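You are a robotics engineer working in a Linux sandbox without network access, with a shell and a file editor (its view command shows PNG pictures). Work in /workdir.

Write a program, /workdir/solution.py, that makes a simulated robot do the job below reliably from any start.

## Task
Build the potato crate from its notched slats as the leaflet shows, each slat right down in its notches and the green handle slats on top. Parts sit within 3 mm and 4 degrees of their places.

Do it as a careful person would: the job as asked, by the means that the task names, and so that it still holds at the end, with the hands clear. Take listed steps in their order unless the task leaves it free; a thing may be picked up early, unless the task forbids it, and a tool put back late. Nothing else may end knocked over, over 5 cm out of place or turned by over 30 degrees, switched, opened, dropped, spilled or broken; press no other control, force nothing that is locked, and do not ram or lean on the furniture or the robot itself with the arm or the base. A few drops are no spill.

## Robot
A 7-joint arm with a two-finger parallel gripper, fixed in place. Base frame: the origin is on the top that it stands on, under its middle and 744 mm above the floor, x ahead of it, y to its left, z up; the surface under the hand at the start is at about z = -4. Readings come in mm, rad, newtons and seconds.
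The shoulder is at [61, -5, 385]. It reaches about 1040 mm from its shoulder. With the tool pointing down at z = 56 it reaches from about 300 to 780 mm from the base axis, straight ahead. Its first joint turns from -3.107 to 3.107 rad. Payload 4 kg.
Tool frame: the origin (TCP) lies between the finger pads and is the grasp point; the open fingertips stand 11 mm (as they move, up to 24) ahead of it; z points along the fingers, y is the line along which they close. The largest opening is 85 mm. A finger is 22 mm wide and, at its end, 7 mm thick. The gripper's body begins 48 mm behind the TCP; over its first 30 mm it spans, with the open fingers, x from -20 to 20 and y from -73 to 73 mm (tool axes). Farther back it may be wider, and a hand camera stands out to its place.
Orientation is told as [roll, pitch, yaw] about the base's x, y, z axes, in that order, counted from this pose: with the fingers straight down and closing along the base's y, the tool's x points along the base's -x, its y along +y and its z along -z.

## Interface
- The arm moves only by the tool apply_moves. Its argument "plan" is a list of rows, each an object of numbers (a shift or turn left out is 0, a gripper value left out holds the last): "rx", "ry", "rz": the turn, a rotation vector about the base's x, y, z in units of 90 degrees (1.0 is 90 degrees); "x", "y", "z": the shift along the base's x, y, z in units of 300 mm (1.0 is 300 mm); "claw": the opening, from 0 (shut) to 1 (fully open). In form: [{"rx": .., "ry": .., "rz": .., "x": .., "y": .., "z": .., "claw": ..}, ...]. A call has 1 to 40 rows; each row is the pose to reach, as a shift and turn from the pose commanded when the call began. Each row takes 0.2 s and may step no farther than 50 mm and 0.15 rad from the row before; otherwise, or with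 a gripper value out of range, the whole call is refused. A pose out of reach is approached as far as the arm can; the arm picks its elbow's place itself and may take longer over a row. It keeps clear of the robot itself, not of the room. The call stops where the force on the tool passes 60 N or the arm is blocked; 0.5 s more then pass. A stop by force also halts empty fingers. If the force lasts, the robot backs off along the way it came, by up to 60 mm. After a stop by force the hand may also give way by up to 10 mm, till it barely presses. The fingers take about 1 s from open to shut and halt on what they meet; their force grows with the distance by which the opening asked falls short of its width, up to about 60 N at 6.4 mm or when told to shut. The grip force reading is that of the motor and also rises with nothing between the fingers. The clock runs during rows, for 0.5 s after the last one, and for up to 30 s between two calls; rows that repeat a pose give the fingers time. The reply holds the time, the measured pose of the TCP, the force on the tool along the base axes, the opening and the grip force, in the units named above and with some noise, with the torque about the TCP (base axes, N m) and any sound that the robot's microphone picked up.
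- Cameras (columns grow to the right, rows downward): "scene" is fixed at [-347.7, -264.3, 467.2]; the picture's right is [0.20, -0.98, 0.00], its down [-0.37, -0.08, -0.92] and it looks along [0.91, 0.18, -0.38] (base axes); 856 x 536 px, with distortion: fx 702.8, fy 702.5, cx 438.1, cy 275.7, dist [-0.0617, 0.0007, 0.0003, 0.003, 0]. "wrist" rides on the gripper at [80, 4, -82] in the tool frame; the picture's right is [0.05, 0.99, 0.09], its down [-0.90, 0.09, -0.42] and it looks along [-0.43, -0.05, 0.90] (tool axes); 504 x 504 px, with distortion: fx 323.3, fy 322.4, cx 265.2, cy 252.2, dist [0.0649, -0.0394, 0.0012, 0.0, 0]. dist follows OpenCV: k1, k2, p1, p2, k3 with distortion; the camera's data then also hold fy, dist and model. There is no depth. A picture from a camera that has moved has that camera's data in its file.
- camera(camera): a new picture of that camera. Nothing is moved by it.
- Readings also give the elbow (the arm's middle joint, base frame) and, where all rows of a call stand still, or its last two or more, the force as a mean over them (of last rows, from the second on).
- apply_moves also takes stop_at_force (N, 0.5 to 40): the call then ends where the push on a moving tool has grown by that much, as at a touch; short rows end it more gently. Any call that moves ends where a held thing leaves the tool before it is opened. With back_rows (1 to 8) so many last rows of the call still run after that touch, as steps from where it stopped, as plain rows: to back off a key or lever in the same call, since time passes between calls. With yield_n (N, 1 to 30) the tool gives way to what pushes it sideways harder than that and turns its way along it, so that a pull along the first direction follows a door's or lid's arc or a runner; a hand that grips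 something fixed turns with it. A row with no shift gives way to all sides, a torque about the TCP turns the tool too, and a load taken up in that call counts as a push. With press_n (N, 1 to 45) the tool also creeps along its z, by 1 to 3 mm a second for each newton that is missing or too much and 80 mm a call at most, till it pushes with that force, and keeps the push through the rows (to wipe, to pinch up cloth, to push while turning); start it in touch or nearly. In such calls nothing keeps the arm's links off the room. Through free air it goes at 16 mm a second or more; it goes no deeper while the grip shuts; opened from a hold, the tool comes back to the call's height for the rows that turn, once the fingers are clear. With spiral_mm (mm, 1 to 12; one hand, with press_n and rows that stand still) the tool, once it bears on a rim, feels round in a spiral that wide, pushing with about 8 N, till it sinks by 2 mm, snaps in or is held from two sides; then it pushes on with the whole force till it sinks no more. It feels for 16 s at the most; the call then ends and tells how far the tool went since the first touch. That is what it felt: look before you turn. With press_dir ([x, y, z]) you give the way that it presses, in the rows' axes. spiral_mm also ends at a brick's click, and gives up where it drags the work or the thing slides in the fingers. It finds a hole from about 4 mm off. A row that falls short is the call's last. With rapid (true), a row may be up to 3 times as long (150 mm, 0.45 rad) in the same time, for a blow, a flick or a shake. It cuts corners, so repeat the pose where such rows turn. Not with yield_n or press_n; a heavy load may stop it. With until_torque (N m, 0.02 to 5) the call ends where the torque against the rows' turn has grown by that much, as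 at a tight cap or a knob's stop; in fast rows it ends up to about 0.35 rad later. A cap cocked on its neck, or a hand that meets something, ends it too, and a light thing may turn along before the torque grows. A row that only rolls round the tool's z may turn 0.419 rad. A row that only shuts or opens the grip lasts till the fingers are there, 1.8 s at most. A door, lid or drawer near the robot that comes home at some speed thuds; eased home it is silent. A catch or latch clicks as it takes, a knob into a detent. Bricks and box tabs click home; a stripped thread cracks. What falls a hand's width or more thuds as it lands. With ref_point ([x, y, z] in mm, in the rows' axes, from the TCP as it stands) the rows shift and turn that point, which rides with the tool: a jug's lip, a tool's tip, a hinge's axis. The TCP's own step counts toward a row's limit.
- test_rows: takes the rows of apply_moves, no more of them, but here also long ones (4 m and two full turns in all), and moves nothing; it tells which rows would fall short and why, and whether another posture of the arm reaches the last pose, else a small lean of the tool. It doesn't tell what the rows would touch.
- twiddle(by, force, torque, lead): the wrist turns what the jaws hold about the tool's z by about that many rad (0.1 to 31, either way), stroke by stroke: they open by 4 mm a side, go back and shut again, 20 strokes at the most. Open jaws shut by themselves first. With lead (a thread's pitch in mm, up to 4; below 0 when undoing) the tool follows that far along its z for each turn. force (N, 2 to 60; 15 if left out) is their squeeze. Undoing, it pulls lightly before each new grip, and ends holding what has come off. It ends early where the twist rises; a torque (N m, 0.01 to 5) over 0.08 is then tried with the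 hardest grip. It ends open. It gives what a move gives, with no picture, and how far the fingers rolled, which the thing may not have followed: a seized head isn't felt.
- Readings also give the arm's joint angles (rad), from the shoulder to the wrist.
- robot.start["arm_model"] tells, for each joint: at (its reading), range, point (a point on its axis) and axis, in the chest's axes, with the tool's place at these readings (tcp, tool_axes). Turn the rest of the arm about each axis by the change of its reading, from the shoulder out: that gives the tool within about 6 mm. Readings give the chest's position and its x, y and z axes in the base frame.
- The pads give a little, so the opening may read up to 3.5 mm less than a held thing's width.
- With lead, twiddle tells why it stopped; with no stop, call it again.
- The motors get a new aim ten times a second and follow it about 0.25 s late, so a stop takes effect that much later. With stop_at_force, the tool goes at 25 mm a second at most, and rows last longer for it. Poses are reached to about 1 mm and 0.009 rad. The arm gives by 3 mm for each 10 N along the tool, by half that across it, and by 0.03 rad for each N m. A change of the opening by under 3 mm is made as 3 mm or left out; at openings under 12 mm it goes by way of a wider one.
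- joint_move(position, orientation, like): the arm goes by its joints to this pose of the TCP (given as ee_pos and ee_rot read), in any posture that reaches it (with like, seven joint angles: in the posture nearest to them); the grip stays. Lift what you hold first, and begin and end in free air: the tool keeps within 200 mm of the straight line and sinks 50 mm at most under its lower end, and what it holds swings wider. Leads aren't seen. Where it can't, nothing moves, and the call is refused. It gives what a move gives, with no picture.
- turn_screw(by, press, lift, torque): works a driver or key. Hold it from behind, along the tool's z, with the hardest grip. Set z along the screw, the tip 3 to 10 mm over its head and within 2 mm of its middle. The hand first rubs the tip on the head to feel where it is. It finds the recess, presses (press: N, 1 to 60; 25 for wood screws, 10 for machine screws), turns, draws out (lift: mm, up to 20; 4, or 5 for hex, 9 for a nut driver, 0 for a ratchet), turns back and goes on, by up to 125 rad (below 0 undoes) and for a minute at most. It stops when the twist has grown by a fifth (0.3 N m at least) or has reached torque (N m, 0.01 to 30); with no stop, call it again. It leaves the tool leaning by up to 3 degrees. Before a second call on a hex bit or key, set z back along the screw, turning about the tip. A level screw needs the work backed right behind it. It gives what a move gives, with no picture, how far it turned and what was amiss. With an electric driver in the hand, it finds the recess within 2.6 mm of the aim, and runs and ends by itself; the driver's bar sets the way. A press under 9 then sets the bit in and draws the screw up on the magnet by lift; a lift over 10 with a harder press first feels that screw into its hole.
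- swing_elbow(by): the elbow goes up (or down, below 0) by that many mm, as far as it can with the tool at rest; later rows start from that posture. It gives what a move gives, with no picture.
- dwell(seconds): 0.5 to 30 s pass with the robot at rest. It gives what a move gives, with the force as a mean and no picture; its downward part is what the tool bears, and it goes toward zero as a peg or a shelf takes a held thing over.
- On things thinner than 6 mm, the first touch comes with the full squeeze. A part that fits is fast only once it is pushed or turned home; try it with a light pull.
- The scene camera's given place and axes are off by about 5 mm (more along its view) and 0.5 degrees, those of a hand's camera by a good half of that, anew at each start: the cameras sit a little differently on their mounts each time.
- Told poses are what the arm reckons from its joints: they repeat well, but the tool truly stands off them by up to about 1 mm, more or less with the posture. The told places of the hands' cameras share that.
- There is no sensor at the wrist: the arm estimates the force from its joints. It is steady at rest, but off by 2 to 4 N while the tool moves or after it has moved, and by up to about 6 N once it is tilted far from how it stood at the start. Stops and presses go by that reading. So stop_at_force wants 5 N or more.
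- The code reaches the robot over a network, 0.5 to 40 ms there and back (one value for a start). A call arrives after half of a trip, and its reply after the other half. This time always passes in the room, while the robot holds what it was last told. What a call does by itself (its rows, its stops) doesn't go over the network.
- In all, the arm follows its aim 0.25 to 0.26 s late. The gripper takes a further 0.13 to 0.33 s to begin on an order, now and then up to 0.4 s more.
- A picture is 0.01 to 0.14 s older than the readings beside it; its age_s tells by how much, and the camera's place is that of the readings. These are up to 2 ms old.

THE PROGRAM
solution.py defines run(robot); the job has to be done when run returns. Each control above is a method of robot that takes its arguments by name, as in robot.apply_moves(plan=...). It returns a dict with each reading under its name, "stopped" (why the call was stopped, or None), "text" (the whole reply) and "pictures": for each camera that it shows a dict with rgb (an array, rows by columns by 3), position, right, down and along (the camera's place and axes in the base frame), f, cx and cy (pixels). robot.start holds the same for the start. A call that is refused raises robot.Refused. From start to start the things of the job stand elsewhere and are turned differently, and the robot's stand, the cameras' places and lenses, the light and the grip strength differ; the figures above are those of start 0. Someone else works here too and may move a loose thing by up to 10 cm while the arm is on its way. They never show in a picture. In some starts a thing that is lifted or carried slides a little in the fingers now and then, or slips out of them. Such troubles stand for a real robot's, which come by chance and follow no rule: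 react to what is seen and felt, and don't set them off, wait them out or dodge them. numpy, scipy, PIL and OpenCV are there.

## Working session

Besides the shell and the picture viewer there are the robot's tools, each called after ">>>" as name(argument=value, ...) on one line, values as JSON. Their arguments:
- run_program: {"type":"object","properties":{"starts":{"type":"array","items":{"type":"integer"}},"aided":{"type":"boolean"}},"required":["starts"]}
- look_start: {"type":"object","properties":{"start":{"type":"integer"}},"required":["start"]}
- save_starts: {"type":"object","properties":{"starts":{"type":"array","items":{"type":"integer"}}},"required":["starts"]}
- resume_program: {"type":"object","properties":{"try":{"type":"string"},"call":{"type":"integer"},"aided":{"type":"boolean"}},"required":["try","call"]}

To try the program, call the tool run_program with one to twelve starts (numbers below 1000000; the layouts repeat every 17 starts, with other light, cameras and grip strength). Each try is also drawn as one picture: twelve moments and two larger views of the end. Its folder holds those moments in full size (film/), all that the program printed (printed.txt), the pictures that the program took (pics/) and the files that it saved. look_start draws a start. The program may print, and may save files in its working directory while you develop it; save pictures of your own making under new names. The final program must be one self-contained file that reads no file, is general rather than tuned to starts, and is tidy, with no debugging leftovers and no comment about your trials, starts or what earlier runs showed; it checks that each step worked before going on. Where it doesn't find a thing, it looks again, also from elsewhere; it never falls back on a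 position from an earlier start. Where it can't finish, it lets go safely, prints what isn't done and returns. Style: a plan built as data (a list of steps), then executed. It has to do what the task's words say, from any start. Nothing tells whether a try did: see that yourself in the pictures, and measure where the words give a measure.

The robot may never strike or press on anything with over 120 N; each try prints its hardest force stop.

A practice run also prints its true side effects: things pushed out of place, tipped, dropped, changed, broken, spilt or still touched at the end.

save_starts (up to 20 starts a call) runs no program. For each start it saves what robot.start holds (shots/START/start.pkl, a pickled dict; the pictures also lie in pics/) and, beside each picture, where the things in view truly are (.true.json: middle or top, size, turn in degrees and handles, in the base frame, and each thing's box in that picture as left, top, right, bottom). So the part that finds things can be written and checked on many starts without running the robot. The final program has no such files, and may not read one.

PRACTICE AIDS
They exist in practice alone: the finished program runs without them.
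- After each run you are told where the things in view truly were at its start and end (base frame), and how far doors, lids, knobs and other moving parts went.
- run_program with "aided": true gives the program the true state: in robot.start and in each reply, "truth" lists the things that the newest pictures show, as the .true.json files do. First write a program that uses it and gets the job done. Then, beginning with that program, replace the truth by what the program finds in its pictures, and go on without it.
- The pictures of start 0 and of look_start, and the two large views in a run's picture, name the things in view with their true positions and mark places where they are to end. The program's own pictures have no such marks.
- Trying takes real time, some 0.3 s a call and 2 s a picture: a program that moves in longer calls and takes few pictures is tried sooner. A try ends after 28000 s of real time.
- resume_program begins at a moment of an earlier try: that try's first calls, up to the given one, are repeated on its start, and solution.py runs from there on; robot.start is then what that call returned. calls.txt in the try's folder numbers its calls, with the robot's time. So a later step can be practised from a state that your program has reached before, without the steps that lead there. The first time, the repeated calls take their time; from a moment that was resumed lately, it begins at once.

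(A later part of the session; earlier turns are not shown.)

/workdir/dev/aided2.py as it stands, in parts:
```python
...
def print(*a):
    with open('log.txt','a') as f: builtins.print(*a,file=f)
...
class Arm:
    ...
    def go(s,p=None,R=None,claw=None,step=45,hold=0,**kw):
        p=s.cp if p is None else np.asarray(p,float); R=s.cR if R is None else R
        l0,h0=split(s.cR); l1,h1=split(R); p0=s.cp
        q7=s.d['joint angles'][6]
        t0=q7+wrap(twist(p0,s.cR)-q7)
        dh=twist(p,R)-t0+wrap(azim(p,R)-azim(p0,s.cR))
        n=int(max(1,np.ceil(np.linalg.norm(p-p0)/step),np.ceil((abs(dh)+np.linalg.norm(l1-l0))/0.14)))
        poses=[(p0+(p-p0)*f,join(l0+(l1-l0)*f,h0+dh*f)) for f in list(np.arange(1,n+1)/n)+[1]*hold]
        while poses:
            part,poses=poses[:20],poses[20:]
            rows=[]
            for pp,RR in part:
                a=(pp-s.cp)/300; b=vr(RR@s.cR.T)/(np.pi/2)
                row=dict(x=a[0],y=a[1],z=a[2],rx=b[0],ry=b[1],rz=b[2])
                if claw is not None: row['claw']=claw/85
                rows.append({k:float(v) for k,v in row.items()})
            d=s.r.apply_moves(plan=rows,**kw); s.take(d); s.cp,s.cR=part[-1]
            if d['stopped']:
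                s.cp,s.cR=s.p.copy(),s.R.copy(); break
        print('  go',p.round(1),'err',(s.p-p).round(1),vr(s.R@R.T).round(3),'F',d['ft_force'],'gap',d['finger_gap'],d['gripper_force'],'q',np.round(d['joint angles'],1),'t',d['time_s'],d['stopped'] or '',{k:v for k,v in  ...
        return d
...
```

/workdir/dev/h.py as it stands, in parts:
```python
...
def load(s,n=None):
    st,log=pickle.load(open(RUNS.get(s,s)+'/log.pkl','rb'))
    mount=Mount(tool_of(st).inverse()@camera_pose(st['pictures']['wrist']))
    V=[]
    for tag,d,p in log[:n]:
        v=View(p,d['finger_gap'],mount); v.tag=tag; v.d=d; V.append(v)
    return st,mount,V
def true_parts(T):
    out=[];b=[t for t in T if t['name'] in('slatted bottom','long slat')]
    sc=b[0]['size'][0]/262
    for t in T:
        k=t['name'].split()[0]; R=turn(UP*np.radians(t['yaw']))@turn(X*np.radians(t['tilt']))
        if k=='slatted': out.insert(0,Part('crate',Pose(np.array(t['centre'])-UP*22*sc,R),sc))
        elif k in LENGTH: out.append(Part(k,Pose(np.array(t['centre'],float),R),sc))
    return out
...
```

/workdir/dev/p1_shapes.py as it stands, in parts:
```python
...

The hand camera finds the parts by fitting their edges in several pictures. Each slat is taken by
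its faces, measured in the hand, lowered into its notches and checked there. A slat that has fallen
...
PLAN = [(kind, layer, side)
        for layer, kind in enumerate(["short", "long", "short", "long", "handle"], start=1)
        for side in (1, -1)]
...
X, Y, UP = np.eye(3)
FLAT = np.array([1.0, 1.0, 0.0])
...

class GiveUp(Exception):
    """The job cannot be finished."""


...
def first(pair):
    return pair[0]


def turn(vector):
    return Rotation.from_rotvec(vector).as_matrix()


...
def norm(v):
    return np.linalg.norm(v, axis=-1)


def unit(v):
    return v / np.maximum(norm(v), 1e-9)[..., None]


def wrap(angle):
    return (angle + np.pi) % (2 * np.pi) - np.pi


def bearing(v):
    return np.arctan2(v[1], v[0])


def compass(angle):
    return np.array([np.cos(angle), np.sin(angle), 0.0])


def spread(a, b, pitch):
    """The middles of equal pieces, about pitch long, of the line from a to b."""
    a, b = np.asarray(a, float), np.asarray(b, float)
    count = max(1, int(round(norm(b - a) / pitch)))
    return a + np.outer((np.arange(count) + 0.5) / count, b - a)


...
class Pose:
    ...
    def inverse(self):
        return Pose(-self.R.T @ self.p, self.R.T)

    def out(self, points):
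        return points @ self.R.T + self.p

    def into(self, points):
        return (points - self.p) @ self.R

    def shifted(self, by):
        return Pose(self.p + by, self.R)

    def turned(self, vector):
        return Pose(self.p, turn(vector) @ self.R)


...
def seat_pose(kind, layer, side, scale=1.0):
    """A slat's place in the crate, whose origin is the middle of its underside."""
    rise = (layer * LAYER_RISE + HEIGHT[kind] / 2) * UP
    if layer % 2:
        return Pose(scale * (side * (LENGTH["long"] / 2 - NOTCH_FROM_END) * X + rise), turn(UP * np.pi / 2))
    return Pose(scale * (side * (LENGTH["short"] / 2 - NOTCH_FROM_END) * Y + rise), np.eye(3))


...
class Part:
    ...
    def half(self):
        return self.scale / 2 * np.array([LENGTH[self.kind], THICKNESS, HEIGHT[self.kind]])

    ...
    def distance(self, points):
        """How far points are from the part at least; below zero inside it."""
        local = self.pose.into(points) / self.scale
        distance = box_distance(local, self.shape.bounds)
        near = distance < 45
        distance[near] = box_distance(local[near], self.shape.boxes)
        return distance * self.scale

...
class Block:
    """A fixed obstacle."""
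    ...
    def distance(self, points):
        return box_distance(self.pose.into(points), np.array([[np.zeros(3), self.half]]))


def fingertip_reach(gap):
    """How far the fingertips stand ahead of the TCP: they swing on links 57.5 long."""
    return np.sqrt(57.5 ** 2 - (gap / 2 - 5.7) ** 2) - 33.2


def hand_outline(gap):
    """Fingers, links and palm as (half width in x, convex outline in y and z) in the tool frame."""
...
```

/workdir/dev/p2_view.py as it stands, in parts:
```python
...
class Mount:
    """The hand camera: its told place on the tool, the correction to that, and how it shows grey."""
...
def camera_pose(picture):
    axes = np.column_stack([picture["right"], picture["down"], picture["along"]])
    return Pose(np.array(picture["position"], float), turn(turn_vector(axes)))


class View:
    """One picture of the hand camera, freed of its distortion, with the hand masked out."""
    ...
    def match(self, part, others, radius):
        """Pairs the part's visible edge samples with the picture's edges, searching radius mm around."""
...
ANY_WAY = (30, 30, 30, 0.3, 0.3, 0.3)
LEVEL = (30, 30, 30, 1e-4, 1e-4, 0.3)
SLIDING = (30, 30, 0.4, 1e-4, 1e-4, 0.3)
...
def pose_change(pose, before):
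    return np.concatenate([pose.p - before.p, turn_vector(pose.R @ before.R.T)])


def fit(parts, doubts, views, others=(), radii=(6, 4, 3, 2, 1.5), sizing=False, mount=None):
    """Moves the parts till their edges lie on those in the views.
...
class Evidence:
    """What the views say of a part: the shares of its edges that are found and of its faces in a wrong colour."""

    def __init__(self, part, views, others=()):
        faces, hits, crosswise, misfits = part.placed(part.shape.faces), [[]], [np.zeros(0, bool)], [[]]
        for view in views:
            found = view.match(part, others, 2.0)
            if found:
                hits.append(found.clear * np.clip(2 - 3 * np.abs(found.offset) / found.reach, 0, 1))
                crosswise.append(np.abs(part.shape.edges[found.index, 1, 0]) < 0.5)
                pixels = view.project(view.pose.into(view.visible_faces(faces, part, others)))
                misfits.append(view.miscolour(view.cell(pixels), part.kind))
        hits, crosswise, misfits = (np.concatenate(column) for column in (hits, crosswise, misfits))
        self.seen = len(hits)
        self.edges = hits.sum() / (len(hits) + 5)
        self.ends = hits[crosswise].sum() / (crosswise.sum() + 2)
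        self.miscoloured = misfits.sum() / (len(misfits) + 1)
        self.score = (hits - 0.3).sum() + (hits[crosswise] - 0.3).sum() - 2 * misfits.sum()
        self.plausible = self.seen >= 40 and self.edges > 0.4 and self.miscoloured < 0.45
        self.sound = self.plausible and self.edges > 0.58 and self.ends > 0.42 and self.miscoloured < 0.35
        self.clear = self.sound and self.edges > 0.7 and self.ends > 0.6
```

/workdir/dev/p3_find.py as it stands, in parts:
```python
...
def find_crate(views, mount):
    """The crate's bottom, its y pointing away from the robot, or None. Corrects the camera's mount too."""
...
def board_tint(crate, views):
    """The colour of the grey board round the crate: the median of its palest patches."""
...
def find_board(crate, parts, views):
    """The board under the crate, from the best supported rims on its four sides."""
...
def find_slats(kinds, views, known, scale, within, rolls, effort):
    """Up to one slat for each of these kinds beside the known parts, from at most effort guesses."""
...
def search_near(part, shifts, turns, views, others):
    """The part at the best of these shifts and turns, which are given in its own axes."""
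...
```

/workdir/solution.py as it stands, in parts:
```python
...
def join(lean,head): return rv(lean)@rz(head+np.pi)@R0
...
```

```bash
cd /workdir && cat > dev/p4_arm.py <<'E'


# ---------------------------------------------------------------- the arm

SHOULDER = np.array([60.0, 0.0, 385.0])
UPPER_ARM, FOREARM, HAND_LENGTH = 421.0, 314.0, 310.0
NEAREST, FARTHEST = 262.0, 718.0        # the wrist's distance from the shoulder
DOWNWARD = np.diag([1.0, -1.0, -1.0])   # fingers down, camera ahead
HOME = Pose(np.array([480.0, 0.0, 400.0]), DOWNWARD)
HOME_POSTURE = [0.0, 0.25, 0.0, 1.55, 0.0, 1.35, 0.0]
OPEN = 85.0
STAND = Block(Pose(np.array([10.0, 60.0, 130.0]), np.eye(3)), np.array([114.0, 192.0, 64.0]))


def split(R):
    """A tool orientation as its lean from straight down and the heading of its camera."""
    axis = np.cross(R[:, 2], UP)
    lean = unit(axis) * np.arctan2(norm(axis), -R[2, 2])
    return lean, bearing(turn(-lean) @ R[:, 0])


def wrist(tool):
    return tool.p - HAND_LENGTH * tool.R[:, 2] - SHOULDER


def twist(tool):
    return wrap(split(tool.R)[1] - bearing(wrist(tool)))


def reachable(tool):
    way = wrist(tool)
    span, outward = norm(way), norm(way[:2])
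    if not (NEAREST < span < FARTHEST and outward > 150 and abs(bearing(way)) < 1.9):
        return False
    slope = np.arctan2(way[2], outward) - np.arccos((span ** 2 + FOREARM ** 2 - UPPER_ARM ** 2) / (2 * span * FOREARM))
    forearm = compass(bearing(way)) * np.cos(slope) + UP * np.sin(slope)
    return forearm @ tool.R[:, 2] > np.cos(1.93) and abs(twist(tool)) < 2.4


def pulled_into_reach(tool):
    """The pose, shifted level as far as the arm's reach demands."""
    way = wrist(tool)
    limits = np.sqrt(np.maximum(np.array([NEAREST + 1, FARTHEST - 1]) ** 2 - way[2] ** 2, 160 ** 2))
    return tool.shifted(unit(way * FLAT) * (np.clip(norm(way[:2]), *limits) - norm(way[:2])))


def between(start, end, pace=25.0):
    """Poses from start to end, at most pace apart, that turn the wrist the way it can."""
    (lean, heading), (last_lean, _) = split(start.R), split(end.R)
    swing = twist(end) - twist(start) + wrap(bearing(wrist(end)) - bearing(wrist(start)))
    count = int(max(norm(end.p - start.p) / pace, (abs(swing) + norm(last_lean - lean)) / 0.13)) + 1
    return [Pose(start.p + share * (end.p - start.p),
                 turn(lean + share * (last_lean - lean)) @ turn((heading + share * swing) * UP) @ DOWNWARD)
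            for share in np.linspace(0, 1, count + 1)]


@lru_cache(None)
def hand_balls(gap):
    """The hand with its camera and wrist as balls (x, y, z, radius) in the tool frame."""
    balls = [(x, y, z, 0) for width, outline in hand_outline(gap) for x in (-width, -width / 3, width / 3, width)
             for a, b in zip(outline, np.roll(outline, 1, 0)) for y, z in [a, *spread(a, b, 11)]]
    balls += [(0, 0, z, 47) for z in range(-125, -280, -30)] + [(0, 0, -HAND_LENGTH, 60)]
    balls += [(86, 0, -96, 29), (55, 0, -125, 25), (60, 25, -162, 28), (60, -25, -162, 28), (-50, 0, -105, 29)]
    return np.array(balls, float)


def balls_at(pose, balls):
    return np.column_stack([pose.out(balls[:, :3]), balls[:, 3]])


def as_balls(points):
    return np.column_stack([points, np.zeros(len(points))])


class Arm:
    """Moves the robot through poses and takes pictures with its hand camera."""

    def __init__(self, robot):
        self.robot, self.readings = robot, robot.start
        self.mount = Mount(self.pose.inverse() @ camera_pose(robot.start["pictures"]["wrist"]))

    @property
    def pose(self):
        R = Rotation.from_euler("xyz", self.readings["ee_rot"]).as_matrix() @ np.diag([-1.0, 1.0, -1.0])
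        return Pose(np.array(self.readings["ee_pos"], float), R)

    @property
    def gap(self):
        return float(np.clip(self.readings["finger_gap"], 0, OPEN))

    @property
    def contorted(self):
        joints = self.readings["joint angles"]
        return abs(joints[2]) > 1.2 or abs(joints[4]) > 1.7 or self.readings["elbow"][2] < SHOULDER[2]

    def follow(self, poses, **options):
        """Runs through the poses and tells whether it got to their end without a stop."""
        for at in range(0, len(poses), 22):
            changes = [pose_change(pose, self.pose) / np.repeat([300, np.pi / 2], 3) for pose in poses[at:at + 22]]
            rows = [dict(zip(("x", "y", "z", "rx", "ry", "rz"), change.tolist())) for change in changes]
            self.readings = self.robot.apply_moves(plan=rows, **options)
            miss = pose_change(poses[at:at + 22][-1], self.pose)
            if self.readings["stopped"] or norm(miss[:3]) > 6 or norm(miss[3:]) > 0.04:
                return False
        return True

    def go(self, pose, pace=25.0, **options):
        return self.follow(between(self.pose, pose, pace)[1:], **options)

    def set_gap(self, gap):
        if abs(gap - self.gap) > 2:
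            self.readings = self.robot.apply_moves(plan=[{"claw": min(gap / OPEN, 1.0)}])

    def go_home(self):
        self.go(pulled_into_reach(Pose(self.pose.p * FLAT + HOME.p * UP, self.pose.R)), pace=40)
        self.readings = self.robot.joint_move(position=HOME.p.tolist(), orientation=[0.0, 0.0, np.pi], like=HOME_POSTURE)

    def look(self):
        return View(self.robot.camera(camera="wrist")["pictures"]["wrist"], self.gap, self.mount)

    def aimed(self, eye, target, heading):
        """The tool's pose that puts the camera at eye, with the target in view above the fingers."""
        along = unit(target - eye)
        right = unit(np.cross(along, compass(heading)))
        axes = np.column_stack([right, np.cross(along, right), along]) @ turn(-0.22 * X)
        return Pose(eye, axes) @ self.mount.told.inverse()
E
cat > dev/p5_plan.py <<'E'


# ---------------------------------------------------------------- planning moves

APPROACH = 55.0     # how far from a slat the straight approach begins
HOVER = 46.0        # how far above its goal a slat is measured in the hand
SAG = 20.0          # room left under a carried slat, which may slide in the fingers
HALF_TURNS = [np.diag(d) for d in ((1.0, 1, 1), (-1.0, -1, 1), (1.0, -1, -1), (-1.0, 1, -1))]


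class Obstacles:
    """The table, fixed things and parts that the hand has to keep clear of."""

    def __init__(self, table, bodies):
        self.table, self.bodies = table, list(bodies)

    def without(self, *bodies):
        return Obstacles(self.table, [body for body in self.bodies if body not in bodies])

    def plus(self, body):
        return Obstacles(self.table, self.bodies + [body])

    def allow(self, balls, margin):
        points, need = balls[:, :3], balls[:, 3] + margin
        return ((points[:, 2] - self.table > need).all()
                and all((body.distance(points) > need).all() for body in self.bodies))

    def allow_hand(self, tool, gap, margin=3.0):
        return reachable(tool) and self.allow(balls_at(tool, hand_balls(round(gap))), margin)

    def allow_approach(self, tool, gap):
        """Whether the open hand can come down to this pose, the last stretch along its fingers, and leave so."""
        poses = [tool.shifted(-back * tool.R[:, 2]) for back in np.linspace(0, APPROACH, 4)]
        return (all(self.allow_hand(pose, gap) for pose in poses)
                and all(self.allow_hand(pulled_into_reach(poses[-1].shifted(rise * UP)), gap) for rise in (25, 55, 90)))

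    def route(self, start, end, balls):
        """Poses from start to end that climb over whatever the balls, which ride with the tool, would meet."""
        poses, heights = between(start, end), []
        for pose in poses:
            raised = (pulled_into_reach(pose.shifted(rise * UP)) for rise in range(0, 420, 8))
            clear = next((pose for pose in raised if self.allow(balls_at(pose, balls), 11)), None)
            if clear is None:
                raise Surprise("no free way for the hand")
            heights.append(clear.p[2])
        heights = np.max([heights, heights[:1] + heights[:-1], heights[1:] + heights[-1:]], axis=0)
        heights = np.minimum(np.maximum.accumulate(heights), np.maximum.accumulate(heights[::-1])[::-1])
        corners = [start] + [pulled_into_reach(Pose(pose.p * FLAT + z * UP, pose.R)) for pose, z in zip(poses, heights)]
        return [pose for a, b in zip(corners, corners[1:] + [end]) for pose in between(a, b, 42)[1:]]


@dataclass(eq=False)
class Grip:
    """A way to hold a slat: by its faces or by its long edges."""
    by_faces: bool
    frame: np.ndarray   # in the slat's axes: toward the camera, along the closing line, toward the hand
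    lean: float         # the hand's turn about the slat's length; the pads turn the slat along as they shut
    pitch: float        # the hand's turn about the closing line
    tcp: np.ndarray     # in the leaning frame
    width: float
    opening: float
    cost: float

    @cached_property
    def holding(self):
        """The tool's pose on the slat once the fingers are shut."""
        return Pose(self.frame @ self.tcp, self.frame @ turn(self.pitch * Y) @ DOWNWARD)

    @cached_property
    def reaching(self):
        """The tool's pose on the slat before the fingers shut."""
        return Pose(3 * self.frame[:, 2], turn(self.lean * self.frame[:, 0])) @ self.holding.shifted(-3 * self.frame[:, 2])

    @property
    def square(self):
        return self.by_faces and abs(self.pitch) < 0.3 and abs(self.tcp[0]) < 50


def grips(slat):
    """The ways to take the slat as it lies, the handiest first."""
    length, thick, tall = slat.half
    usual = {"long": 20, "short": 0, "handle": 12}[slat.kind]   # puts a notch or an end under the camera
    offsets = [usual + step for step in (0, -20, 22, -45, 45, -70, 70, -95, 95, -125) if abs(usual + step) < length - 8]
    pitches = (0, 0.25, -0.25, 0.5, -0.5, 0.75, -0.75, 1.0, -1.0)
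    found = []
    for by_faces, half_turn in itertools.product((True, False), HALF_TURNS):
        frame = half_turn if by_faces else half_turn @ turn(np.pi / 2 * X)
        ahead, across, back = (slat.pose.R @ frame).T
        width, depth, bites = (thick, tall, (34.5, 22)) if by_faces else (tall, thick, (2 * thick - 3.6, 7))
        leans = np.arange(-7, 8) * 0.07 if by_faces else (0, 0.13, -0.13)
        awkward = 0.5 * abs(wrap(bearing(ahead) - bearing(slat.pose.p)))
        for lean, pitch in itertools.product(leans, pitches):
            steepness = (back[2] * np.cos(lean) - across[2] * np.sin(lean)) * np.cos(pitch) + ahead[2] * np.sin(pitch)
            if steepness < 0.15:
                continue
            tips = fingertip_reach(2 * width) * np.cos(pitch) + 11 * abs(np.sin(pitch)) + 14 * abs(np.sin(lean))
            span = width * np.cos(lean) + (depth - 3) * abs(np.sin(lean))
            for offset, bite, play in itertools.product(offsets, bites, (8, 3.6)):
                cost = (awkward + 6 * abs(lean) + 3 * abs(pitch) + 3 * (1 - steepness) + abs(offset - usual) / 25
                        + 1.5 * (bite < bites[0]) + (play < 8))
                found.append(Grip(by_faces, frame, lean, pitch, np.array([offset, 0, depth - bite + tips]),
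                                  2 * width, 2 * (span + play), cost))
    return sorted(found, key=lambda grip: grip.cost)


def way_out(slat, grip, obstacles):
    """Shifts of the hand after which the gripped slat can rise freely, or None."""
    tool = slat.pose @ grip.reaching
    skin = replace(slat, pose=tool @ grip.holding.inverse()).skin()
    limits = [(body, min(body.distance(skin).min(), 3) - 2) for body in obstacles.bodies]
    if any(limit < -6 for _, limit in limits):
        return None
    sideways = [[6 * UP, 6 * UP + far * compass(angle)] for far in (25, 60) for angle in np.arange(8) * np.pi / 4]
    for shifts in [[20 * UP], [-45 * tool.R[:, 2]]] + sideways:
        corners = [np.zeros(3)] + shifts + [shifts[-1] + 130 * UP]
        steps = np.concatenate([spread(a, b, 10) for a, b in zip(corners, corners[1:])])
        if (all(body.distance(skin + step).min() > limit for step in steps for body, limit in limits)
                and all(obstacles.allow_hand(tool.shifted(shift), grip.width, 2) for shift in shifts)):
            return shifts
    return None


@dataclass(eq=False)
class Move:
    slat: Part
    grip: Grip
    way_out: list
    goal: Pose


def plan_move(slat, goals, obstacles, suits=lambda grip: True):
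    """The handiest way to bring the slat to one of the goals, which come best first; or None."""
    obstacles = obstacles.without(slat)
    alike = HALF_TURNS[:2] if slat.kind == "handle" else HALF_TURNS
    goals = [(rank, Pose(goal.p, goal.R @ half_turn)) for rank, goal in enumerate(goals) for half_turn in alike]
    ups = np.array([goal.R[2] for _, goal in goals]).reshape(-1, 3)
    for grip in filter(suits, grips(slat)):
        downward = ups @ grip.holding.R[:, 2] < -0.15
        start = slat.pose @ grip.reaching
        if not downward.any() or not obstacles.plus(slat).allow_approach(start, grip.opening):
            continue
        ends = [(rank, goal, goal @ grip.holding) for rank, goal in itertools.compress(goals, downward)]
        ends = [(0.05 * rank + abs(twist(end)) + 0.5 * abs(twist(end) - twist(start)), goal, end)
                for rank, goal, end in ends if reachable(end) and reachable(end.shifted(HOVER * UP))]
        for _, goal, end in sorted(ends, key=first)[:12]:
            if obstacles.allow_approach(end, grip.width + 10):
                shifts = way_out(slat, grip, obstacles)
                if shifts is None:
                    break
                return Move(slat, grip, shifts, goal)
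    return None


def fixtures(board):
    """The board, the robot's stand, the leaflet that leans behind the board, and where walls may be."""
    length, width, _ = board.half
    leaflet = board.pose @ Pose((width + 6) * Y, turn(-0.36 * X)) @ Pose(np.array([0, 60.0, 140]), np.eye(3))
    walls = [Block(board.pose @ Pose(middle, np.eye(3)), np.array([900.0, 900, 900]))
             for middle in ((width + 1070) * Y, (length + 1120) * X, -(length + 1120) * X)]
    return [board, STAND, Block(leaflet, np.array([290.0, 60, 145]))] + walls


def spare_places(slat, board, obstacles, stance):
    """Poses on the free table in front of the board for a slat that is to stand or lie there."""
    orientations, height = {
        "on edge": ([np.eye(3)], slat.half[2]),
        "on end": ([turn(k * np.pi / 4 * UP) @ turn(end * np.pi / 2 * Y) for k in range(8) for end in (1, -1)],
                   slat.half[0]),
        "flat": ([turn(side * np.pi / 2 * X) for side in (1, -1)], slat.half[1]),
    }[stance]
    spots = [np.array([x, -board.half[1] - 85, height - board.half[2]]) for x in range(-360, 361, 60)]
    spots.sort(key=lambda spot: abs(norm(board.pose.out(spot)[:2]) - 540))
    others = obstacles.without(slat, board).bodies
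    places = [board.pose @ Pose(spot, R) for spot in spots for R in orientations]
    return [place for place in places
            if all(body.distance(replace(slat, pose=place).skin()).min() > 40 for body in others)]
E
python - <<'E'
s=open('/workdir/dev/p1_shapes.py').read()
s=s.replace('''class GiveUp(Exception):''','''class Surprise(Exception):
    """Things are not as they were thought to be."""


class GiveUp(Exception):''')
open('/workdir/dev/p1_shapes.py','w').write(s)
E
cat > dev/t8.py <<'E'
exec(open('/workdir/dev/h.py').read())
import json
def world(s):
    T=[]
    for f in glob.glob(f'/workdir/shots/{s}/pics/*.true.json'):
        j=json.load(open(f)); j=j if isinstance(j,list) else j.get('things',j)
        for t in j:
            if not any(t['centre']==u['centre'] for u in T): T.append(t)
    P=true_parts(T); crate=P[0]
    if crate.pose.R[:,1]@crate.pose.p<0: crate.pose=crate.pose.turned(np.pi*UP)
    b=[t for t in T if 'board' in t['name']]
    if b:
        R=turn(UP*np.radians(b[0]['yaw'])); R=R if R[:,0]@crate.pose.R[:,0]>0 else turn(np.pi*UP)@R
        board=Block(Pose(np.array(b[0]['centre'])*FLAT+UP*(crate.pose.p[2]-5.75),R),np.array(b[0]['size'][:2]+[11.5])/2)
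    else: board=Block(crate.pose@Pose(np.array([0,-29,-5.75]),np.eye(3)),np.array([400,155,5.75]))
    return crate,P[1:],board
def show(m): 
    if m is None: return 'NONE'
    g=m.grip; return 'faces%d lean%.2f pitch%.2f tcp%s open%.0f cost%.1f out%d tw %.1f>%.1f'%(g.by_faces,g.lean,g.pitch,g.tcp.round(0),g.opening,g.cost,len(m.way_out),twist(m.slat.pose@g.reaching),twist(m.goal@g.holding))
if __name__=='__main__':
  for s in map(int,sys.argv[1:]):
    crate,loose,board=world(s); t0=time.time()
    for step in PLAN:
        O=Obstacles(board.pose.p[2]-5.75,loose+[crate]+fixtures(board))
        for slat in sorted([p for p in loose if p.kind==step[0]],key=lambda p:norm(p.pose.p-crate.pose.p)):
            t=time.time(); m=plan_move(slat,[crate.pose@seat_pose(*step,crate.scale)],O,lambda g:g.square)
            if m is None or m.grip.cost>2.5 or len(m.way_out)>1: print(s,step,crate.pose.into(slat.pose.p).round(0),show(m),'%.1fs'%(time.time()-t))
            if m: break
            for st in ('on edge','on end','flat'):
                t=time.time(); m2=plan_move(slat,spare_places(slat,board,O,st),O); print('      ',st,show(m2),'%.1fs'%(time.time()-t))
                if m2: break
        loose.remove(slat); crate.steps+=(step,)
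    print(s,'total %.1f'%(time.time()-t0))
E
export OMP_NUM_THREADS=1; python dev/t8.py 0 1 2 3 4 5 6 7 8 > /tmp/o1 2>&1 & python dev/t8.py 9 10 11 12 13 31 15 16 > /tmp/o2 2>&1; wait; cat /tmp/o1 /tmp/o2
```

```text
0 ('long', 2, 1) [157. -44.  23.] faces1 lean0.14 pitch0.00 tcp[20.  0. 27.] open36 cost2.8 out1 tw -0.6>0.8 0.1s
0 ('long', 4, -1) [412. -95.  -4.] NONE 0.1s
       on edge NONE 0.7s
       on end faces0 lean0.00 pitch0.25 tcp[20.  0. 20.] open62 cost0.9 out2 tw 0.0>-1.5 0.2s
0 ('handle', 5, 1) [ -38. -123.   29.] faces1 lean-0.42 pitch0.00 tcp[12.  0. 24.] open50 cost3.0 out1 tw 0.0>-0.6 0.1s
0 ('handle', 5, -1) [-360.   70.   29.] faces1 lean0.35 pitch0.00 tcp[12.  0. 24.] open47 cost2.9 out1 tw -1.1>-0.9 0.0s
0 total 1.6
1 total 0.5
2 ('handle', 5, 1) [   0. -110.   27.] faces1 lean0.49 pitch0.00 tcp[12.  0. 24.] open51 cost3.5 out1 tw -0.0>1.1 0.2s
2 total 0.6
3 total 0.4
4 total 0.5
5 ('long', 2, 1) [165. -48.  23.] faces1 lean-0.14 pitch0.00 tcp[20.  0. 15.] open28 cost2.8 out1 tw -1.8>-0.7 0.1s
5 ('long', 4, -1) [358.   0.  23.] faces1 lean-0.28 pitch-0.25 tcp[20.  0. 19.] open42 cost3.1 out1 tw 1.0>-0.5 0.0s
5 total 0.6
6 ('short', 1, -1) [-228.  -25.   21.] faces1 lean0.00 pitch0.25 tcp[ 0.  0. 25.] open20 cost3.7 out1 tw 0.5>0.7 0.1s
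6 total 0.5
7 ('handle', 5, -1) [-341.    3.   26.] faces1 lean0.35 pitch0.00 tcp[12.  0. 22.] open46 cost2.9 out1 tw -1.2>-1.1 0.0s
7 total 0.5
8 ('long', 4, -1) [383. -27.  23.] faces1 lean0.49 pitch0.00 tcp[20.  0. 20.] open48 cost4.2 out1 tw -1.9>-0.4 0.1s
8 total 0.5
9 total 0.5
10 ('handle', 5, -1) [-379.    1.   27.] faces1 lean0.21 pitch-0.25 tcp[12.  0. 21.] open39 cost2.8 out1 tw -1.3>-1.2 0.0s
10 total 0.5
11 ('long', 4, -1) [352. -12.  23.] faces1 lean-0.35 pitch-0.25 tcp[20.  0. 19.] open43 cost3.7 out1 tw 1.1>-0.6 0.1s
11 total 0.5
12 ('handle', 5, -1) [-359.    1.   30.] faces1 lean0.35 pitch0.00 tcp[12.  0. 23.] open47 cost2.9 out1 tw -1.2>-1.1 0.0s
12 total 0.5
13 ('handle', 5, -1) [-367.    2.   28.] faces1 lean0.35 pitch0.00 tcp[12.  0. 23.] open47 cost2.9 out1 tw -1.2>-1.1 0.0s
13 total 0.5
31 ('long', 4, -1) [321. -28.  23.] faces1 lean0.28 pitch0.00 tcp[20.  0. 17.] open42 cost2.7 out1 tw -1.9>-0.4 0.1s
31 total 0.5
15 ('long', 4, -1) [384. -71.  21.] faces1 lean0.00 pitch0.25 tcp[20.  0. 13.] open30 cost1.0 out2 tw -0.1>0.4 0.1s
15 ('handle', 5, -1) [-356.    0.   27.] faces1 lean0.35 pitch0.00 tcp[12.  0. 22.] open45 cost2.9 out1 tw -1.1>-1.0 0.0s
15 total 0.5
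16 ('long', 4, -1) [ 362. -102.   23.] faces1 lean0.28 pitch0.00 tcp[20.  0. 17.] open41 cost2.7 out1 tw -1.8>-0.5 0.0s
16 total 0.5
```

```bash
cd /workdir && cat > dev/p6_job.py <<'E'


# ---------------------------------------------------------------- the job

WORK_MIDDLE = np.array([540.0, 20.0, 30.0])
OVERVIEWS = [[((-60, -150, 490), -1.3), ((100, -90, 450), -0.4), ((80, 130, 450), 0.5), ((-100, 150, 490), 1.4)],
             [((20, 260, 400), 0.9), ((170, 40, 400), 0.0), ((40, -240, 400), -0.9), ((-20, 0, 520), 0.0)]]
ALL_ROUND = [(80, 0, 330), (-10, 110, 310), (-40, 0, 380), (-10, -110, 310)]
SQUARE_ROLLS = (0, np.pi / 2)
SLANTED_ROLLS = [k * np.pi / 12 for k in range(12) if k % 6]
SEATED = 3.5    # a slat's notches are this near their places, or else a whole notch depth off
TOUCH = 10.0    # N


def resting(part):
    """How far a part at rest may be off along and about its own axes."""
    if part.kind == "crate":
        return SLIDING
    vertical = np.abs(part.pose.R[2]) > 0.95
    return np.concatenate([np.where(vertical, 1.0, 10.0), np.where(vertical, 0.1, 0.02)])


class Job:
    """What is known of the room, and the actions that build the crate."""

    def __init__(self, robot):
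        self.arm = Arm(robot)
        self.crate, self.board, self.loose = None, None, []
        self.load = None        # the move whose slat is in the hand
        self.holding = None     # the tool's pose on that slat

    @property
    def parts(self):
        return [self.crate] + self.loose

    @property
    def steps_left(self):
        return [step for step in PLAN if not self.crate or step not in self.crate.steps]

    @property
    def missing(self):
        return list((Counter(map(first, self.steps_left)) - Counter(slat.kind for slat in self.loose)).elements())

    @property
    def obstacles(self):
        if not self.board:
            return Obstacles(WORK_MIDDLE[2], [STAND])
        return Obstacles(self.board.pose.p[2] - self.board.half[2], self.parts + fixtures(self.board))

    def seat(self, step):
        return self.crate.pose @ seat_pose(*step, self.crate.scale)

    # ------------------------------------------------------------ looking

    def travel(self, pose):
        if not self.arm.follow(self.obstacles.route(self.arm.pose, pose, hand_balls(round(self.arm.gap)))):
            raise Surprise("the hand was held up on its way")

    def look(self, target, offset, heading=None):
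        """A picture of the target from about that far off it, or from the nearest place that the hand can get to."""
        obstacles = self.obstacles
        for shift in sorted(itertools.product(range(-300, 301, 30), range(-300, 301, 30), range(0, 121, 40)), key=norm):
            eye = target + offset + shift
            pose = self.arm.aimed(eye, target, bearing(eye - SHOULDER) if heading is None else heading)
            if norm(wrist(pose)) > NEAREST + 50 and obstacles.allow_hand(pose, OPEN, 30):
                self.travel(pose)
                self.arm.set_gap(OPEN)
                return self.arm.look()
        raise Surprise("no place to look from")

    def survey(self):
        """Finds the crate's bottom, the board and the slats, and calibrates the camera on them."""
        mount, views = self.arm.mount, []
        for overview in OVERVIEWS:
            views += [self.look(WORK_MIDDLE, offset, heading) for offset, heading in overview]
            self.crate = find_crate(views, mount)
            if self.crate:
                break
        else:
            raise GiveUp("the crate's bottom was not found")
        crate = self.crate
        self.loose, self.board = [], find_board(crate, [crate], views)
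        along, across, _ = self.board.pose.R.T
        for k, distance in enumerate((-390, -290, -190, -60, 60, 190, 290, 390)):
            views.append(self.look(self.board.pose.p + distance * along + 45 * UP, 55 * (-1) ** k * across + 310 * UP))
        views += [self.look(crate.pose.p + 40 * UP, turn(bearing(crate.pose.p) * UP) @ [40, 100 * side, 240],
                            bearing(crate.pose.p) + 1.4 * side) for side in (1, -1)]
        fit([crate], [LEVEL], views, radii=(10, 8, 6, 4, 3, 2, 1.5), sizing=True, mount=mount)
        if not (Evidence(crate, views).clear and Evidence(crate, views[-2:]).sound):
            raise Surprise("the pictures of the crate's bottom disagree")
        mount.grey = board_tint(crate, views)
        self.loose = find_slats(self.missing, views, [crate], crate.scale,
                                lambda points: np.abs(points[..., 2] - crate.pose.p[2] - 25) < 45, SQUARE_ROLLS, 700)
        fit(self.parts, [LEVEL] + [ANY_WAY] * len(self.loose), views, radii=(3, 2, 1.5), sizing=True, mount=mount)
        self.board = find_board(crate, self.parts, views)

    def refit(self, part, views, doubt=None):
        """A copy of the part fitted to the views, and what they say of it."""
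        fitted, others = replace(part), [other for other in self.parts if other is not part]
        fit([fitted], [resting(part) if doubt is None else doubt], views, others)
        return fitted, Evidence(fitted, views, others)

    def review(self, views, *subjects):
        """Measures the subjects anew and follows what else has shifted. Returns the parts that aren't there."""
        gone = []
        for part in self.parts:
            before = Evidence(part, views, self.parts)
            if part in subjects or (before.telling and not before.sound):
                fitted, evidence = self.refit(part, views)
                if evidence.sound and (part in subjects or evidence.edges > before.edges + 0.15):
                    part.pose = fitted.pose
                elif evidence.refuted or part in subjects:
                    gone.append(part)
        return gone

    def expect(self, views, *subjects):
        gone = self.review(views, *subjects)
        if gone:
            raise Surprise(f"a part ({gone[0].kind}) is not where it was", gone[0].pose.p)

    def search(self, near):
        """Looks round, first near that place, till the crate and all slats are accounted for."""
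        length, width, _ = self.board.half
        places = [self.board.pose.out(np.array([x, y, 30.0])) for x, y in
                  [(0, 0), (-250, 0), (250, 0), (-length - 60, 0), (length + 60, 0),
                   (-170, -width - 90), (170, -width - 90), (-300, width + 50), (300, width + 50)]]
        views = []
        for place in [near * FLAT + places[0] * UP] + sorted(places, key=lambda place: norm(place - near)):
            fresh = [self.look(place, turn(bearing(place) * UP) @ offset) for offset in ALL_ROUND]
            views = views[-8:] + fresh
            if self.crate in self.review(fresh):
                self.find_crate_again()
            self.check_top_slats(fresh)
            gone = self.review(fresh)
            self.loose = [slat for slat in self.loose if slat not in gone]
            for rolls in (SQUARE_ROLLS, SLANTED_ROLLS):
                if self.missing:
                    self.loose += find_slats(self.missing, views, self.parts, self.crate.scale,
                                             lambda points: (norm(points - place) < 380) & (points[..., 2] > place[2] - 45),
                                             rolls, 60 * len(rolls))
            self.count_seated()
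            if not self.missing:
                return

    def find_crate_again(self):
        views = [self.look(self.crate.pose.p + 30 * UP, offset, heading) for offset, heading in OVERVIEWS[0]]
        reach = range(-120, 121, 5)
        guess = search_near(self.crate, (reach, reach, [0]), np.outer(np.arange(-0.6, 0.61, 0.05), UP), views, ())
        fit([guess], [SLIDING], views, radii=(10, 8, 6, 4, 3, 2))
        if not Evidence(guess, views).plausible:
            raise GiveUp("the crate is no longer as it was built")
        self.crate.pose = guess.pose

    def check_top_slats(self, views):
        """Takes a step back if its slat is not in the crate's top layer any more."""
        for step in [step for step in self.crate.steps if step[1] == self.crate.steps[-1][1]]:
            rest = replace(self.crate, steps=tuple(other for other in self.crate.steps if other != step))
            if Evidence(Part(step[0], self.seat(step), rest.scale), views, [rest] + self.loose).refuted:
                self.crate.steps = rest.steps

    def count_seated(self):
        """Counts loose slats that are right down in the next notches as built."""
        for step, slat in itertools.product(self.steps_left, list(self.loose)):
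            if slat.kind == step[0] and step[1] == self.steps_left[0][1] and misplacement(slat, self.seat(step)) < SEATED:
                self.loose.remove(slat)
                self.crate.steps += (step,)
                if not self.steps_left:
                    return

    # ------------------------------------------------------------ handling

    def examine(self, slat):
        """Measures a slat from above, and from all round unless it stands on its edge. Returns the views."""
        heading = min((bearing(side * slat.pose.R[:, 0]) for side in (1, -1)),
                      key=lambda angle: abs(wrap(angle - bearing(slat.pose.p - SHOULDER))))
        if abs(slat.pose.R[2, 2]) > 0.99:
            views = [self.look(slat.pose.p, 310 * UP, heading)]
        else:
            views = [self.look(slat.pose.p, turn(bearing(slat.pose.p) * UP) @ offset)
                     for offset in ((20, 150, 250), (130, 0, 260), (20, -150, 250))]
        self.expect(views, slat)
        return views

    def pick(self, move, views):
        slat, grip, planned = move.slat, move.grip, move.slat.pose
        tool = slat.pose @ grip.reaching
        self.arm.set_gap(grip.opening)
        self.travel(tool.shifted(-APPROACH * tool.R[:, 2]))
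        close_up = self.arm.look()
        fitted, _ = self.refit(slat, views + [close_up])
        if misplacement(fitted, planned) > 5 or Evidence(fitted, [close_up], self.obstacles_to(slat)).doubtful:
            raise Surprise("the slat has moved", slat.pose.p)
        slat.pose = fitted.pose
        tool = slat.pose @ grip.reaching
        if not self.arm.follow(between(tool.shifted(-APPROACH * tool.R[:, 2]), tool, 10), stop_at_force=TOUCH):
            if norm(self.arm.pose.p - tool.p) > 4:
                raise Surprise("the fingers met something", slat.pose.p)
        self.arm.set_gap(0)
        if abs(self.arm.gap + 1 - grip.width) > 4:
            self.arm.set_gap(grip.opening)
            raise Surprise("the fingers did not shut on the slat", slat.pose.p)
        self.loose.remove(slat)
        self.load, self.holding = move, grip.holding

    def obstacles_to(self, slat):
        return [part for part in self.parts if part is not slat]

    def check_load(self):
        if self.arm.gap < self.load.grip.width - 6:
            self.load = None
            raise Surprise("the slat slipped out of the fingers", self.arm.pose.p)

    def carry(self, goal, shifts=()):
        """Brings the held slat over the goal, beginning with these shifts."""
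        corners = [self.arm.pose] + [self.arm.pose.shifted(shift) for shift in shifts]
        skin = replace(self.load.slat, pose=self.holding.inverse()).skin()
        balls = np.concatenate([hand_balls(round(self.arm.gap)), as_balls(skin)])
        poses = [pose for a, b in zip(corners, corners[1:]) for pose in between(a, b, 15)[1:]]
        arrived = self.arm.follow(
            poses + self.obstacles.route(corners[-1], (goal @ self.holding).shifted(HOVER * UP), balls, SAG))
        self.check_load()
        if not arrived:
            raise Surprise("the slat was held up on its way", self.arm.pose.p)

    def measure_load(self):
        """Measures how the slat sits in the fingers, and the crate if that is in the picture too."""
        view, tool = self.arm.look(), self.arm.pose
        slat = find_in_hand(replace(self.load.slat, pose=tool @ self.holding.inverse()), tool, view)
        self.holding = slat.pose.inverse() @ tool
        crate = replace(self.crate)
        fit([crate], [(0.6, 0.6, 0.3, 1e-4, 1e-4, 0.003)], [view], [slat] + self.loose, radii=(4, 3, 2, 1.5, 1))
        evidence = Evidence(crate, [view], [slat] + self.loose)
        if evidence.edges > 0.55 and norm(crate.pose.p - tool.p) < 300:
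            self.crate.pose = crate.pose
        return evidence

    def lower(self, goal, pace):
        """Lowers the held slat till it bears. Returns whether it has got down to the goal."""
        target = goal @ self.holding
        if self.arm.go(target.shifted(28 * UP)):
            self.arm.go(target.shifted(-4 * UP), pace, stop_at_force=TOUCH)
        self.check_load()
        if self.arm.pose.p[2] - target.p[2] > SEATED:
            self.measure_load()
        return self.arm.pose.p[2] - (goal @ self.holding).p[2] < SEATED + 1

    def release(self):
        slat, width = self.load.slat, self.load.grip.width
        slat.pose = self.arm.pose @ self.holding.inverse()
        self.loose.append(slat)
        self.load = None
        self.arm.set_gap(width + 11)
        self.arm.go(self.arm.pose.shifted(-APPROACH * self.arm.pose.R[:, 2]), 15)
        return slat

    def put_in(self, step, shifts):
        """Seats the held slat in its notches and checks it there."""
        self.carry(self.seat(step), shifts)
        for along, across in ((0, 0), (0, 0), (3, 0), (-3, 0), (0, 2.5), (0, -2.5)):
            if self.measure_load().doubtful:
                raise Surprise("the crate has moved", self.crate.pose.p)
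            if self.lower(self.seat(step) @ ORIGIN.shifted([along, across, 0]), pace=4):
                break
            self.arm.go(self.arm.pose.shifted(25 * UP))
        else:
            raise Surprise("the slat does not go into its notches", self.crate.pose.p)
        slat = self.release()
        views = [self.look(slat.pose.p, side * slat.pose.R[:, 1] + 40 * unit(slat.pose.p * FLAT) + 260 * UP)
                 for side in (90, -90)]
        slat.pose = self.refit(slat, views, ANY_WAY)[0].pose
        self.expect(views, self.crate, slat)
        self.count_seated()

    def put_down(self, goal, shifts=()):
        self.carry(goal, shifts)
        self.measure_load()
        self.lower(goal, pace=2.5)
        self.arm.go(self.arm.pose.shifted(2 * UP))
        self.release()

    def shift(self, move, views):
        self.pick(move, views)
        self.put_down(move.goal, move.way_out)

    # ------------------------------------------------------------ deciding

    def move_aside(self, slat, stances):
        obstacles = self.obstacles
        moves = (plan_move(slat, spare_places(slat, self.board, obstacles, stance), obstacles) for stance in stances)
        return next(filter(None, moves), None)

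    def move_in(self, slat, step):
        return plan_move(slat, [self.seat(step)], self.obstacles, lambda grip: grip.square)

    def walled_in(self, slat):
        """Whether the walls will have grown too near this slat by the time that it is needed."""
        step = next(step for step in self.steps_left if step[0] == slat.kind)
        grown = replace(self.crate, steps=tuple(PLAN[:PLAN.index(step)]))
        if grown.steps == self.crate.steps or grown.distance(slat.skin()).min() > 40:
            return False
        return not plan_move(slat, [self.seat(step)], Obstacles(self.obstacles.table, [grown]),
                             lambda grip: grip.square and grip.cost < 2.7)

    def advance(self):
        """Does the next thing that brings the plan's next step nearer."""
        step = self.steps_left[0]
        if self.arm.contorted:
            self.arm.go_home()
        if not self.crate.steps:
            for slat in self.loose:
                if self.walled_in(slat) and self.move_aside(slat, ["on edge"]):
                    views = self.examine(slat)
                    move = self.move_aside(slat, ["on edge"])
                    if move:
                        return self.shift(move, views)
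        slats = sorted((slat for slat in self.loose if slat.kind == step[0]),
                       key=lambda slat: norm((slat.pose.p - self.crate.pose.p) * FLAT))
        if not slats:
            raise GiveUp(f"no {step[0]} slat is to be found")
        stances = ["on edge", "on end", "flat"]
        slat = (next((slat for slat in slats if self.move_in(slat, step)), None)
                or next((slat for slat in slats if self.move_aside(slat, stances)), slats[0]))
        views = self.examine(slat)
        move = self.move_in(slat, step)
        if move:
            self.pick(move, views)
            return self.put_in(step, move.way_out)
        move = self.move_aside(slat, stances)
        if not move:
            raise GiveUp(f"the fingers cannot get at the {slat.kind} slat")
        return self.shift(move, views)

    def free_hand(self):
        """Puts down what the hand holds and draws the hand back."""
        if self.load:
            self.arm.go(self.arm.pose.shifted(-300 * UP), 5, stop_at_force=TOUCH)
            self.release()
        else:
            self.arm.go(pulled_into_reach(self.arm.pose.shifted(-APPROACH * self.arm.pose.R[:, 2])), 15)
        self.arm.go_home()

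    def build(self):
        self.arm.go_home()
        surveyed, doubt = False, None
        for _ in range(4 * len(PLAN)):
            try:
                if not surveyed:
                    self.survey()
                    surveyed, doubt = True, self.crate.pose.p if self.missing else None
                elif doubt is not None or not self.steps_left:
                    self.search(self.crate.pose.p if doubt is None else doubt)
                    doubt = None
                    if not self.steps_left:
                        return
                else:
                    self.advance()
            except Surprise as surprise:
                print(f"Looking again: {surprise.args[0]}.")
                doubt = surprise.args[1] if len(surprise.args) > 1 else self.arm.pose.p
                self.free_hand()
        raise GiveUp("too many attempts have failed")


def run(robot):
    job = Job(robot)
    try:
        job.build()
        print("The crate is built.")
    except (GiveUp, robot.Refused) as reason:
        left = ", ".join(f"{kind} slat of layer {layer}" for kind, layer, _ in job.steps_left)
        print(f"Stopped: {reason}. Not done: {left or 'the last check'}.")
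    job.free_hand()
E
python - <<'E'
s=open('/workdir/dev/p2_view.py').read()
s=s.replace('''        self.clear = self.sound and self.edges > 0.7 and self.ends > 0.6
''','''        self.clear = self.sound and self.edges > 0.7 and self.ends > 0.58
        self.telling = self.seen >= 60 and crosswise.sum() >= 18
        self.refuted = self.telling and (self.edges < 0.42 or self.ends < 0.22)
        self.doubtful = self.seen >= 20 and self.edges < 0.4
''')
open('/workdir/dev/p2_view.py','w').write(s)
s=open('/workdir/dev/p5_plan.py').read()
s=s.replace('def route(self, start, end, balls):','def route(self, start, end, balls, sag=0.0):')
s=s.replace("clear = next((pose for pose in raised if self.allow(balls_at(pose, balls), 11)), None)","clear = next((pose for pose in raised if self.allow(balls_at(pose.shifted(-sag * UP), balls), 11)), None)")
open('/workdir/dev/p5_plan.py','w').write(s)
s=open('/workdir/dev/p3_find.py').read()
s+='''

def find_in_hand(slat, tool, view):
    """A held slat as the view shows it. It may have slid and turned between the pads."""
    axes = slat.pose.R
    closing = np.abs(tool.R[:, 1] @ axes) > 0.9
    shifts = [[0] if shut else np.sign(up) * np.arange(-26, 9, 1.0) if abs(up) > 0.7 else np.arange(-4, 5, 1.0)
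              for shut, up in zip(closing, axes[2])]
    doubt = np.concatenate([np.where(closing, 0.7, np.where(np.abs(axes[2]) > 0.7, 10, 0.8)),
                            np.where(closing, 0.03, 0.01)])
    judged = []
    for drop in np.arange(-4, 29, 4):
        guess = replace(slat, pose=slat.pose.shifted(-drop * axes @ (axes[2] * ~closing)))
        fit([guess], [doubt], [view], radii=(4, 3, 2, 1, 0.7))
        judged.append((Evidence(guess, [view], tolerance=0.5).edges - 0.002 * abs(drop), guess))
    share, best = max(judged, key=first)
    return best if share > 0.35 else slat


def misplacement(slat, place):
    """How far a slat's corners are at most from where they would be at that place."""
    alike = HALF_TURNS[:2] if slat.kind == "handle" else HALF_TURNS
    corners = CORNERS * (slat.half - [NOTCH_FROM_END, 0, 12])
    return min(norm(slat.pose.out(corners @ half_turn) - place.out(corners)).max() for half_turn in alike)
'''
a=s.index('    shifts = [[0] if shut'); b=s.index('    doubt = np.concatenate([np.where(closing')
s=s[:a]+s[b:]
open('/workdir/dev/p3_find.py','w').write(s)
s=open('/workdir/dev/p2_view.py').read()
s=s.replace('def __init__(self, part, views, others=()):','def __init__(self, part, views, others=(), tolerance=2.0):').replace('view.match(part, others, 2.0)','view.match(part, others, tolerance)')
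open('/workdir/dev/p2_view.py','w').write(s)
E
cat > dev/tail.py <<'E'


# ---- development logging
import pickle, time, traceback, builtins
np.set_printoptions(suppress=True, precision=2, linewidth=200)
_T0 = time.process_time()
def LOG(*a):
    with open('log.txt', 'a') as f: builtins.print('%5.0f' % (time.process_time() - _T0), *a, file=f)
def print(*a):
    LOG('PRINT', *a); builtins.print(*a)
Evidence.__repr__ = lambda s: f"<n{s.seen} e{s.edges:.2f} x{s.ends:.2f} c{s.miscoloured:.2f}>"
Part.__repr__ = lambda s: f"{s.kind}{s.pose.p.round(1)} yaw{np.degrees(bearing(s.pose.R[:, 0])):.1f} up{s.pose.R[2].round(2)}"
Grip.__repr__ = lambda g: 'faces%d lean%.2f pitch%.2f tcp%s open%.0f cost%.1f' % (g.by_faces, g.lean, g.pitch, g.tcp.round(0), g.opening, g.cost)
Pose.__repr__ = lambda s: f"P{s.p.round(1)}"
View.__repr__ = lambda s: f"v{getattr(s, 'n', '')}"
class Spy:
    def __init__(s, robot):
        s.r = robot; s.Refused = robot.Refused; s.start = dict(robot.start); s.log = []; s.n = 0; s.job = None
        if 'ee_pos' not in s.start or 'wrist' not in s.start.get('pictures', {}):
            s.start.update(robot.dwell(seconds=.5)); s.start['pictures'] = robot.camera(camera='wrist')['pictures']
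        s.d = s.start
    def camera(s, **k):
        d = s.r.camera(**k); s.n += 1; j = s.job
        state = dict(parts=[(p.kind, p.pose.p, p.pose.R, p.scale, p.steps) for p in j.parts] if j.crate else [], corr=(j.arm.mount.correction.p, j.arm.mount.correction.R), grey=j.arm.mount.grey,
                     board=j.board and (j.board.pose.p, j.board.pose.R, j.board.half), load=j.load and (j.load.slat.kind, j.holding.p, j.holding.R))
        s.log.append((state, {**{a: b for a, b in s.d.items() if a != 'pictures'}, 'truth': d.get('truth')}, d['pictures']['wrist'])); LOG('    #%d picture v%d' % (s.n, len(s.log) - 1)); s.truth = d.get('truth')
        return d
    def __getattr__(s, name):
        def call(**k):
            d = getattr(s.r, name)(**k); s.n += 1
            if 'ee_pos' in d:
                s.d = d
                LOG('    #%d' % s.n, name[:5], len(k.get('plan', [])), d['ee_pos'], 'F', np.round(d['ft_force']), 'gap', d['finger_gap'], 'q', np.round(d['joint angles'], 1), 't', d['time_s'], d['stopped'] or '', d.get('heard', ''))
            return d
        return call
def _trace(cls, name, show=lambda self, r: r):
    f = getattr(cls, name)
    def g(self, *a, **k):
        LOG('>', name, *a)
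        r = f(self, *a, **k)
        out = show(self, r)
        if out is not None: LOG('<', name, out)
        return r
    setattr(cls, name, g)
for _n in ('pick', 'lower', 'release', 'put_in', 'put_down', 'examine', 'review', 'find_crate_again', 'drag', 'free_hand'):
    if hasattr(Job, _n): _trace(Job, _n)
_trace(Job, 'survey', lambda j, r: (j.crate.scale, j.arm.mount.correction.p, j.board.half, len(j.loose), j.parts))
_trace(Job, 'search', lambda j, r: (j.missing, len(j.crate.steps), j.parts))
_trace(Job, 'count_seated', lambda j, r: (len(j.crate.steps)))
_trace(Job, 'measure_load', lambda j, r: (j.holding.p, np.degrees(pose_change(j.holding, j.load.grip.holding)[3:]).round(1), 'nominal', j.load.grip.holding.p, r, j.crate))
_refit = Job.refit
def _r(self, part, *a):
    r = _refit(self, part, *a); LOG('  refit', part.kind, pose_change(r[0].pose, part.pose)[:3].round(1), r); return r
Job.refit = _r
_cs = Job.count_seated
def _c(self):
    if self.steps_left and self.loose: LOG('  MISPLACED %.1f' % min(misplacement(s, self.seat(self.steps_left[0])) for s in self.loose))
    return _cs(self)
Job.count_seated = _c
_look = Arm.look
def _l(self):
    v = _look(self); v.n = len(self.robot.log) - 1; return v
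Arm.look = _l
_init = Job.__init__
def _i(self, robot):
    _init(self, robot); robot.job = self
Job.__init__ = _i
_run = run
def run(robot):
    spy = Spy(robot)
    try: _run(spy)
    except Exception:
        LOG(traceback.format_exc()); raise
    finally: pickle.dump((spy.start, spy.log), open('log.pkl', 'wb'))
E
cat > mk.sh <<'E'
#!/bin/sh
cd /workdir; cat dev/p[0-9]_*.py "$@" > solution.py; python -c "import ast;ast.parse(open('solution.py').read())"; wc -l solution.py
E
chmod +x mk.sh; ./mk.sh dev/tail.py
```

```text
1512 solution.py
```

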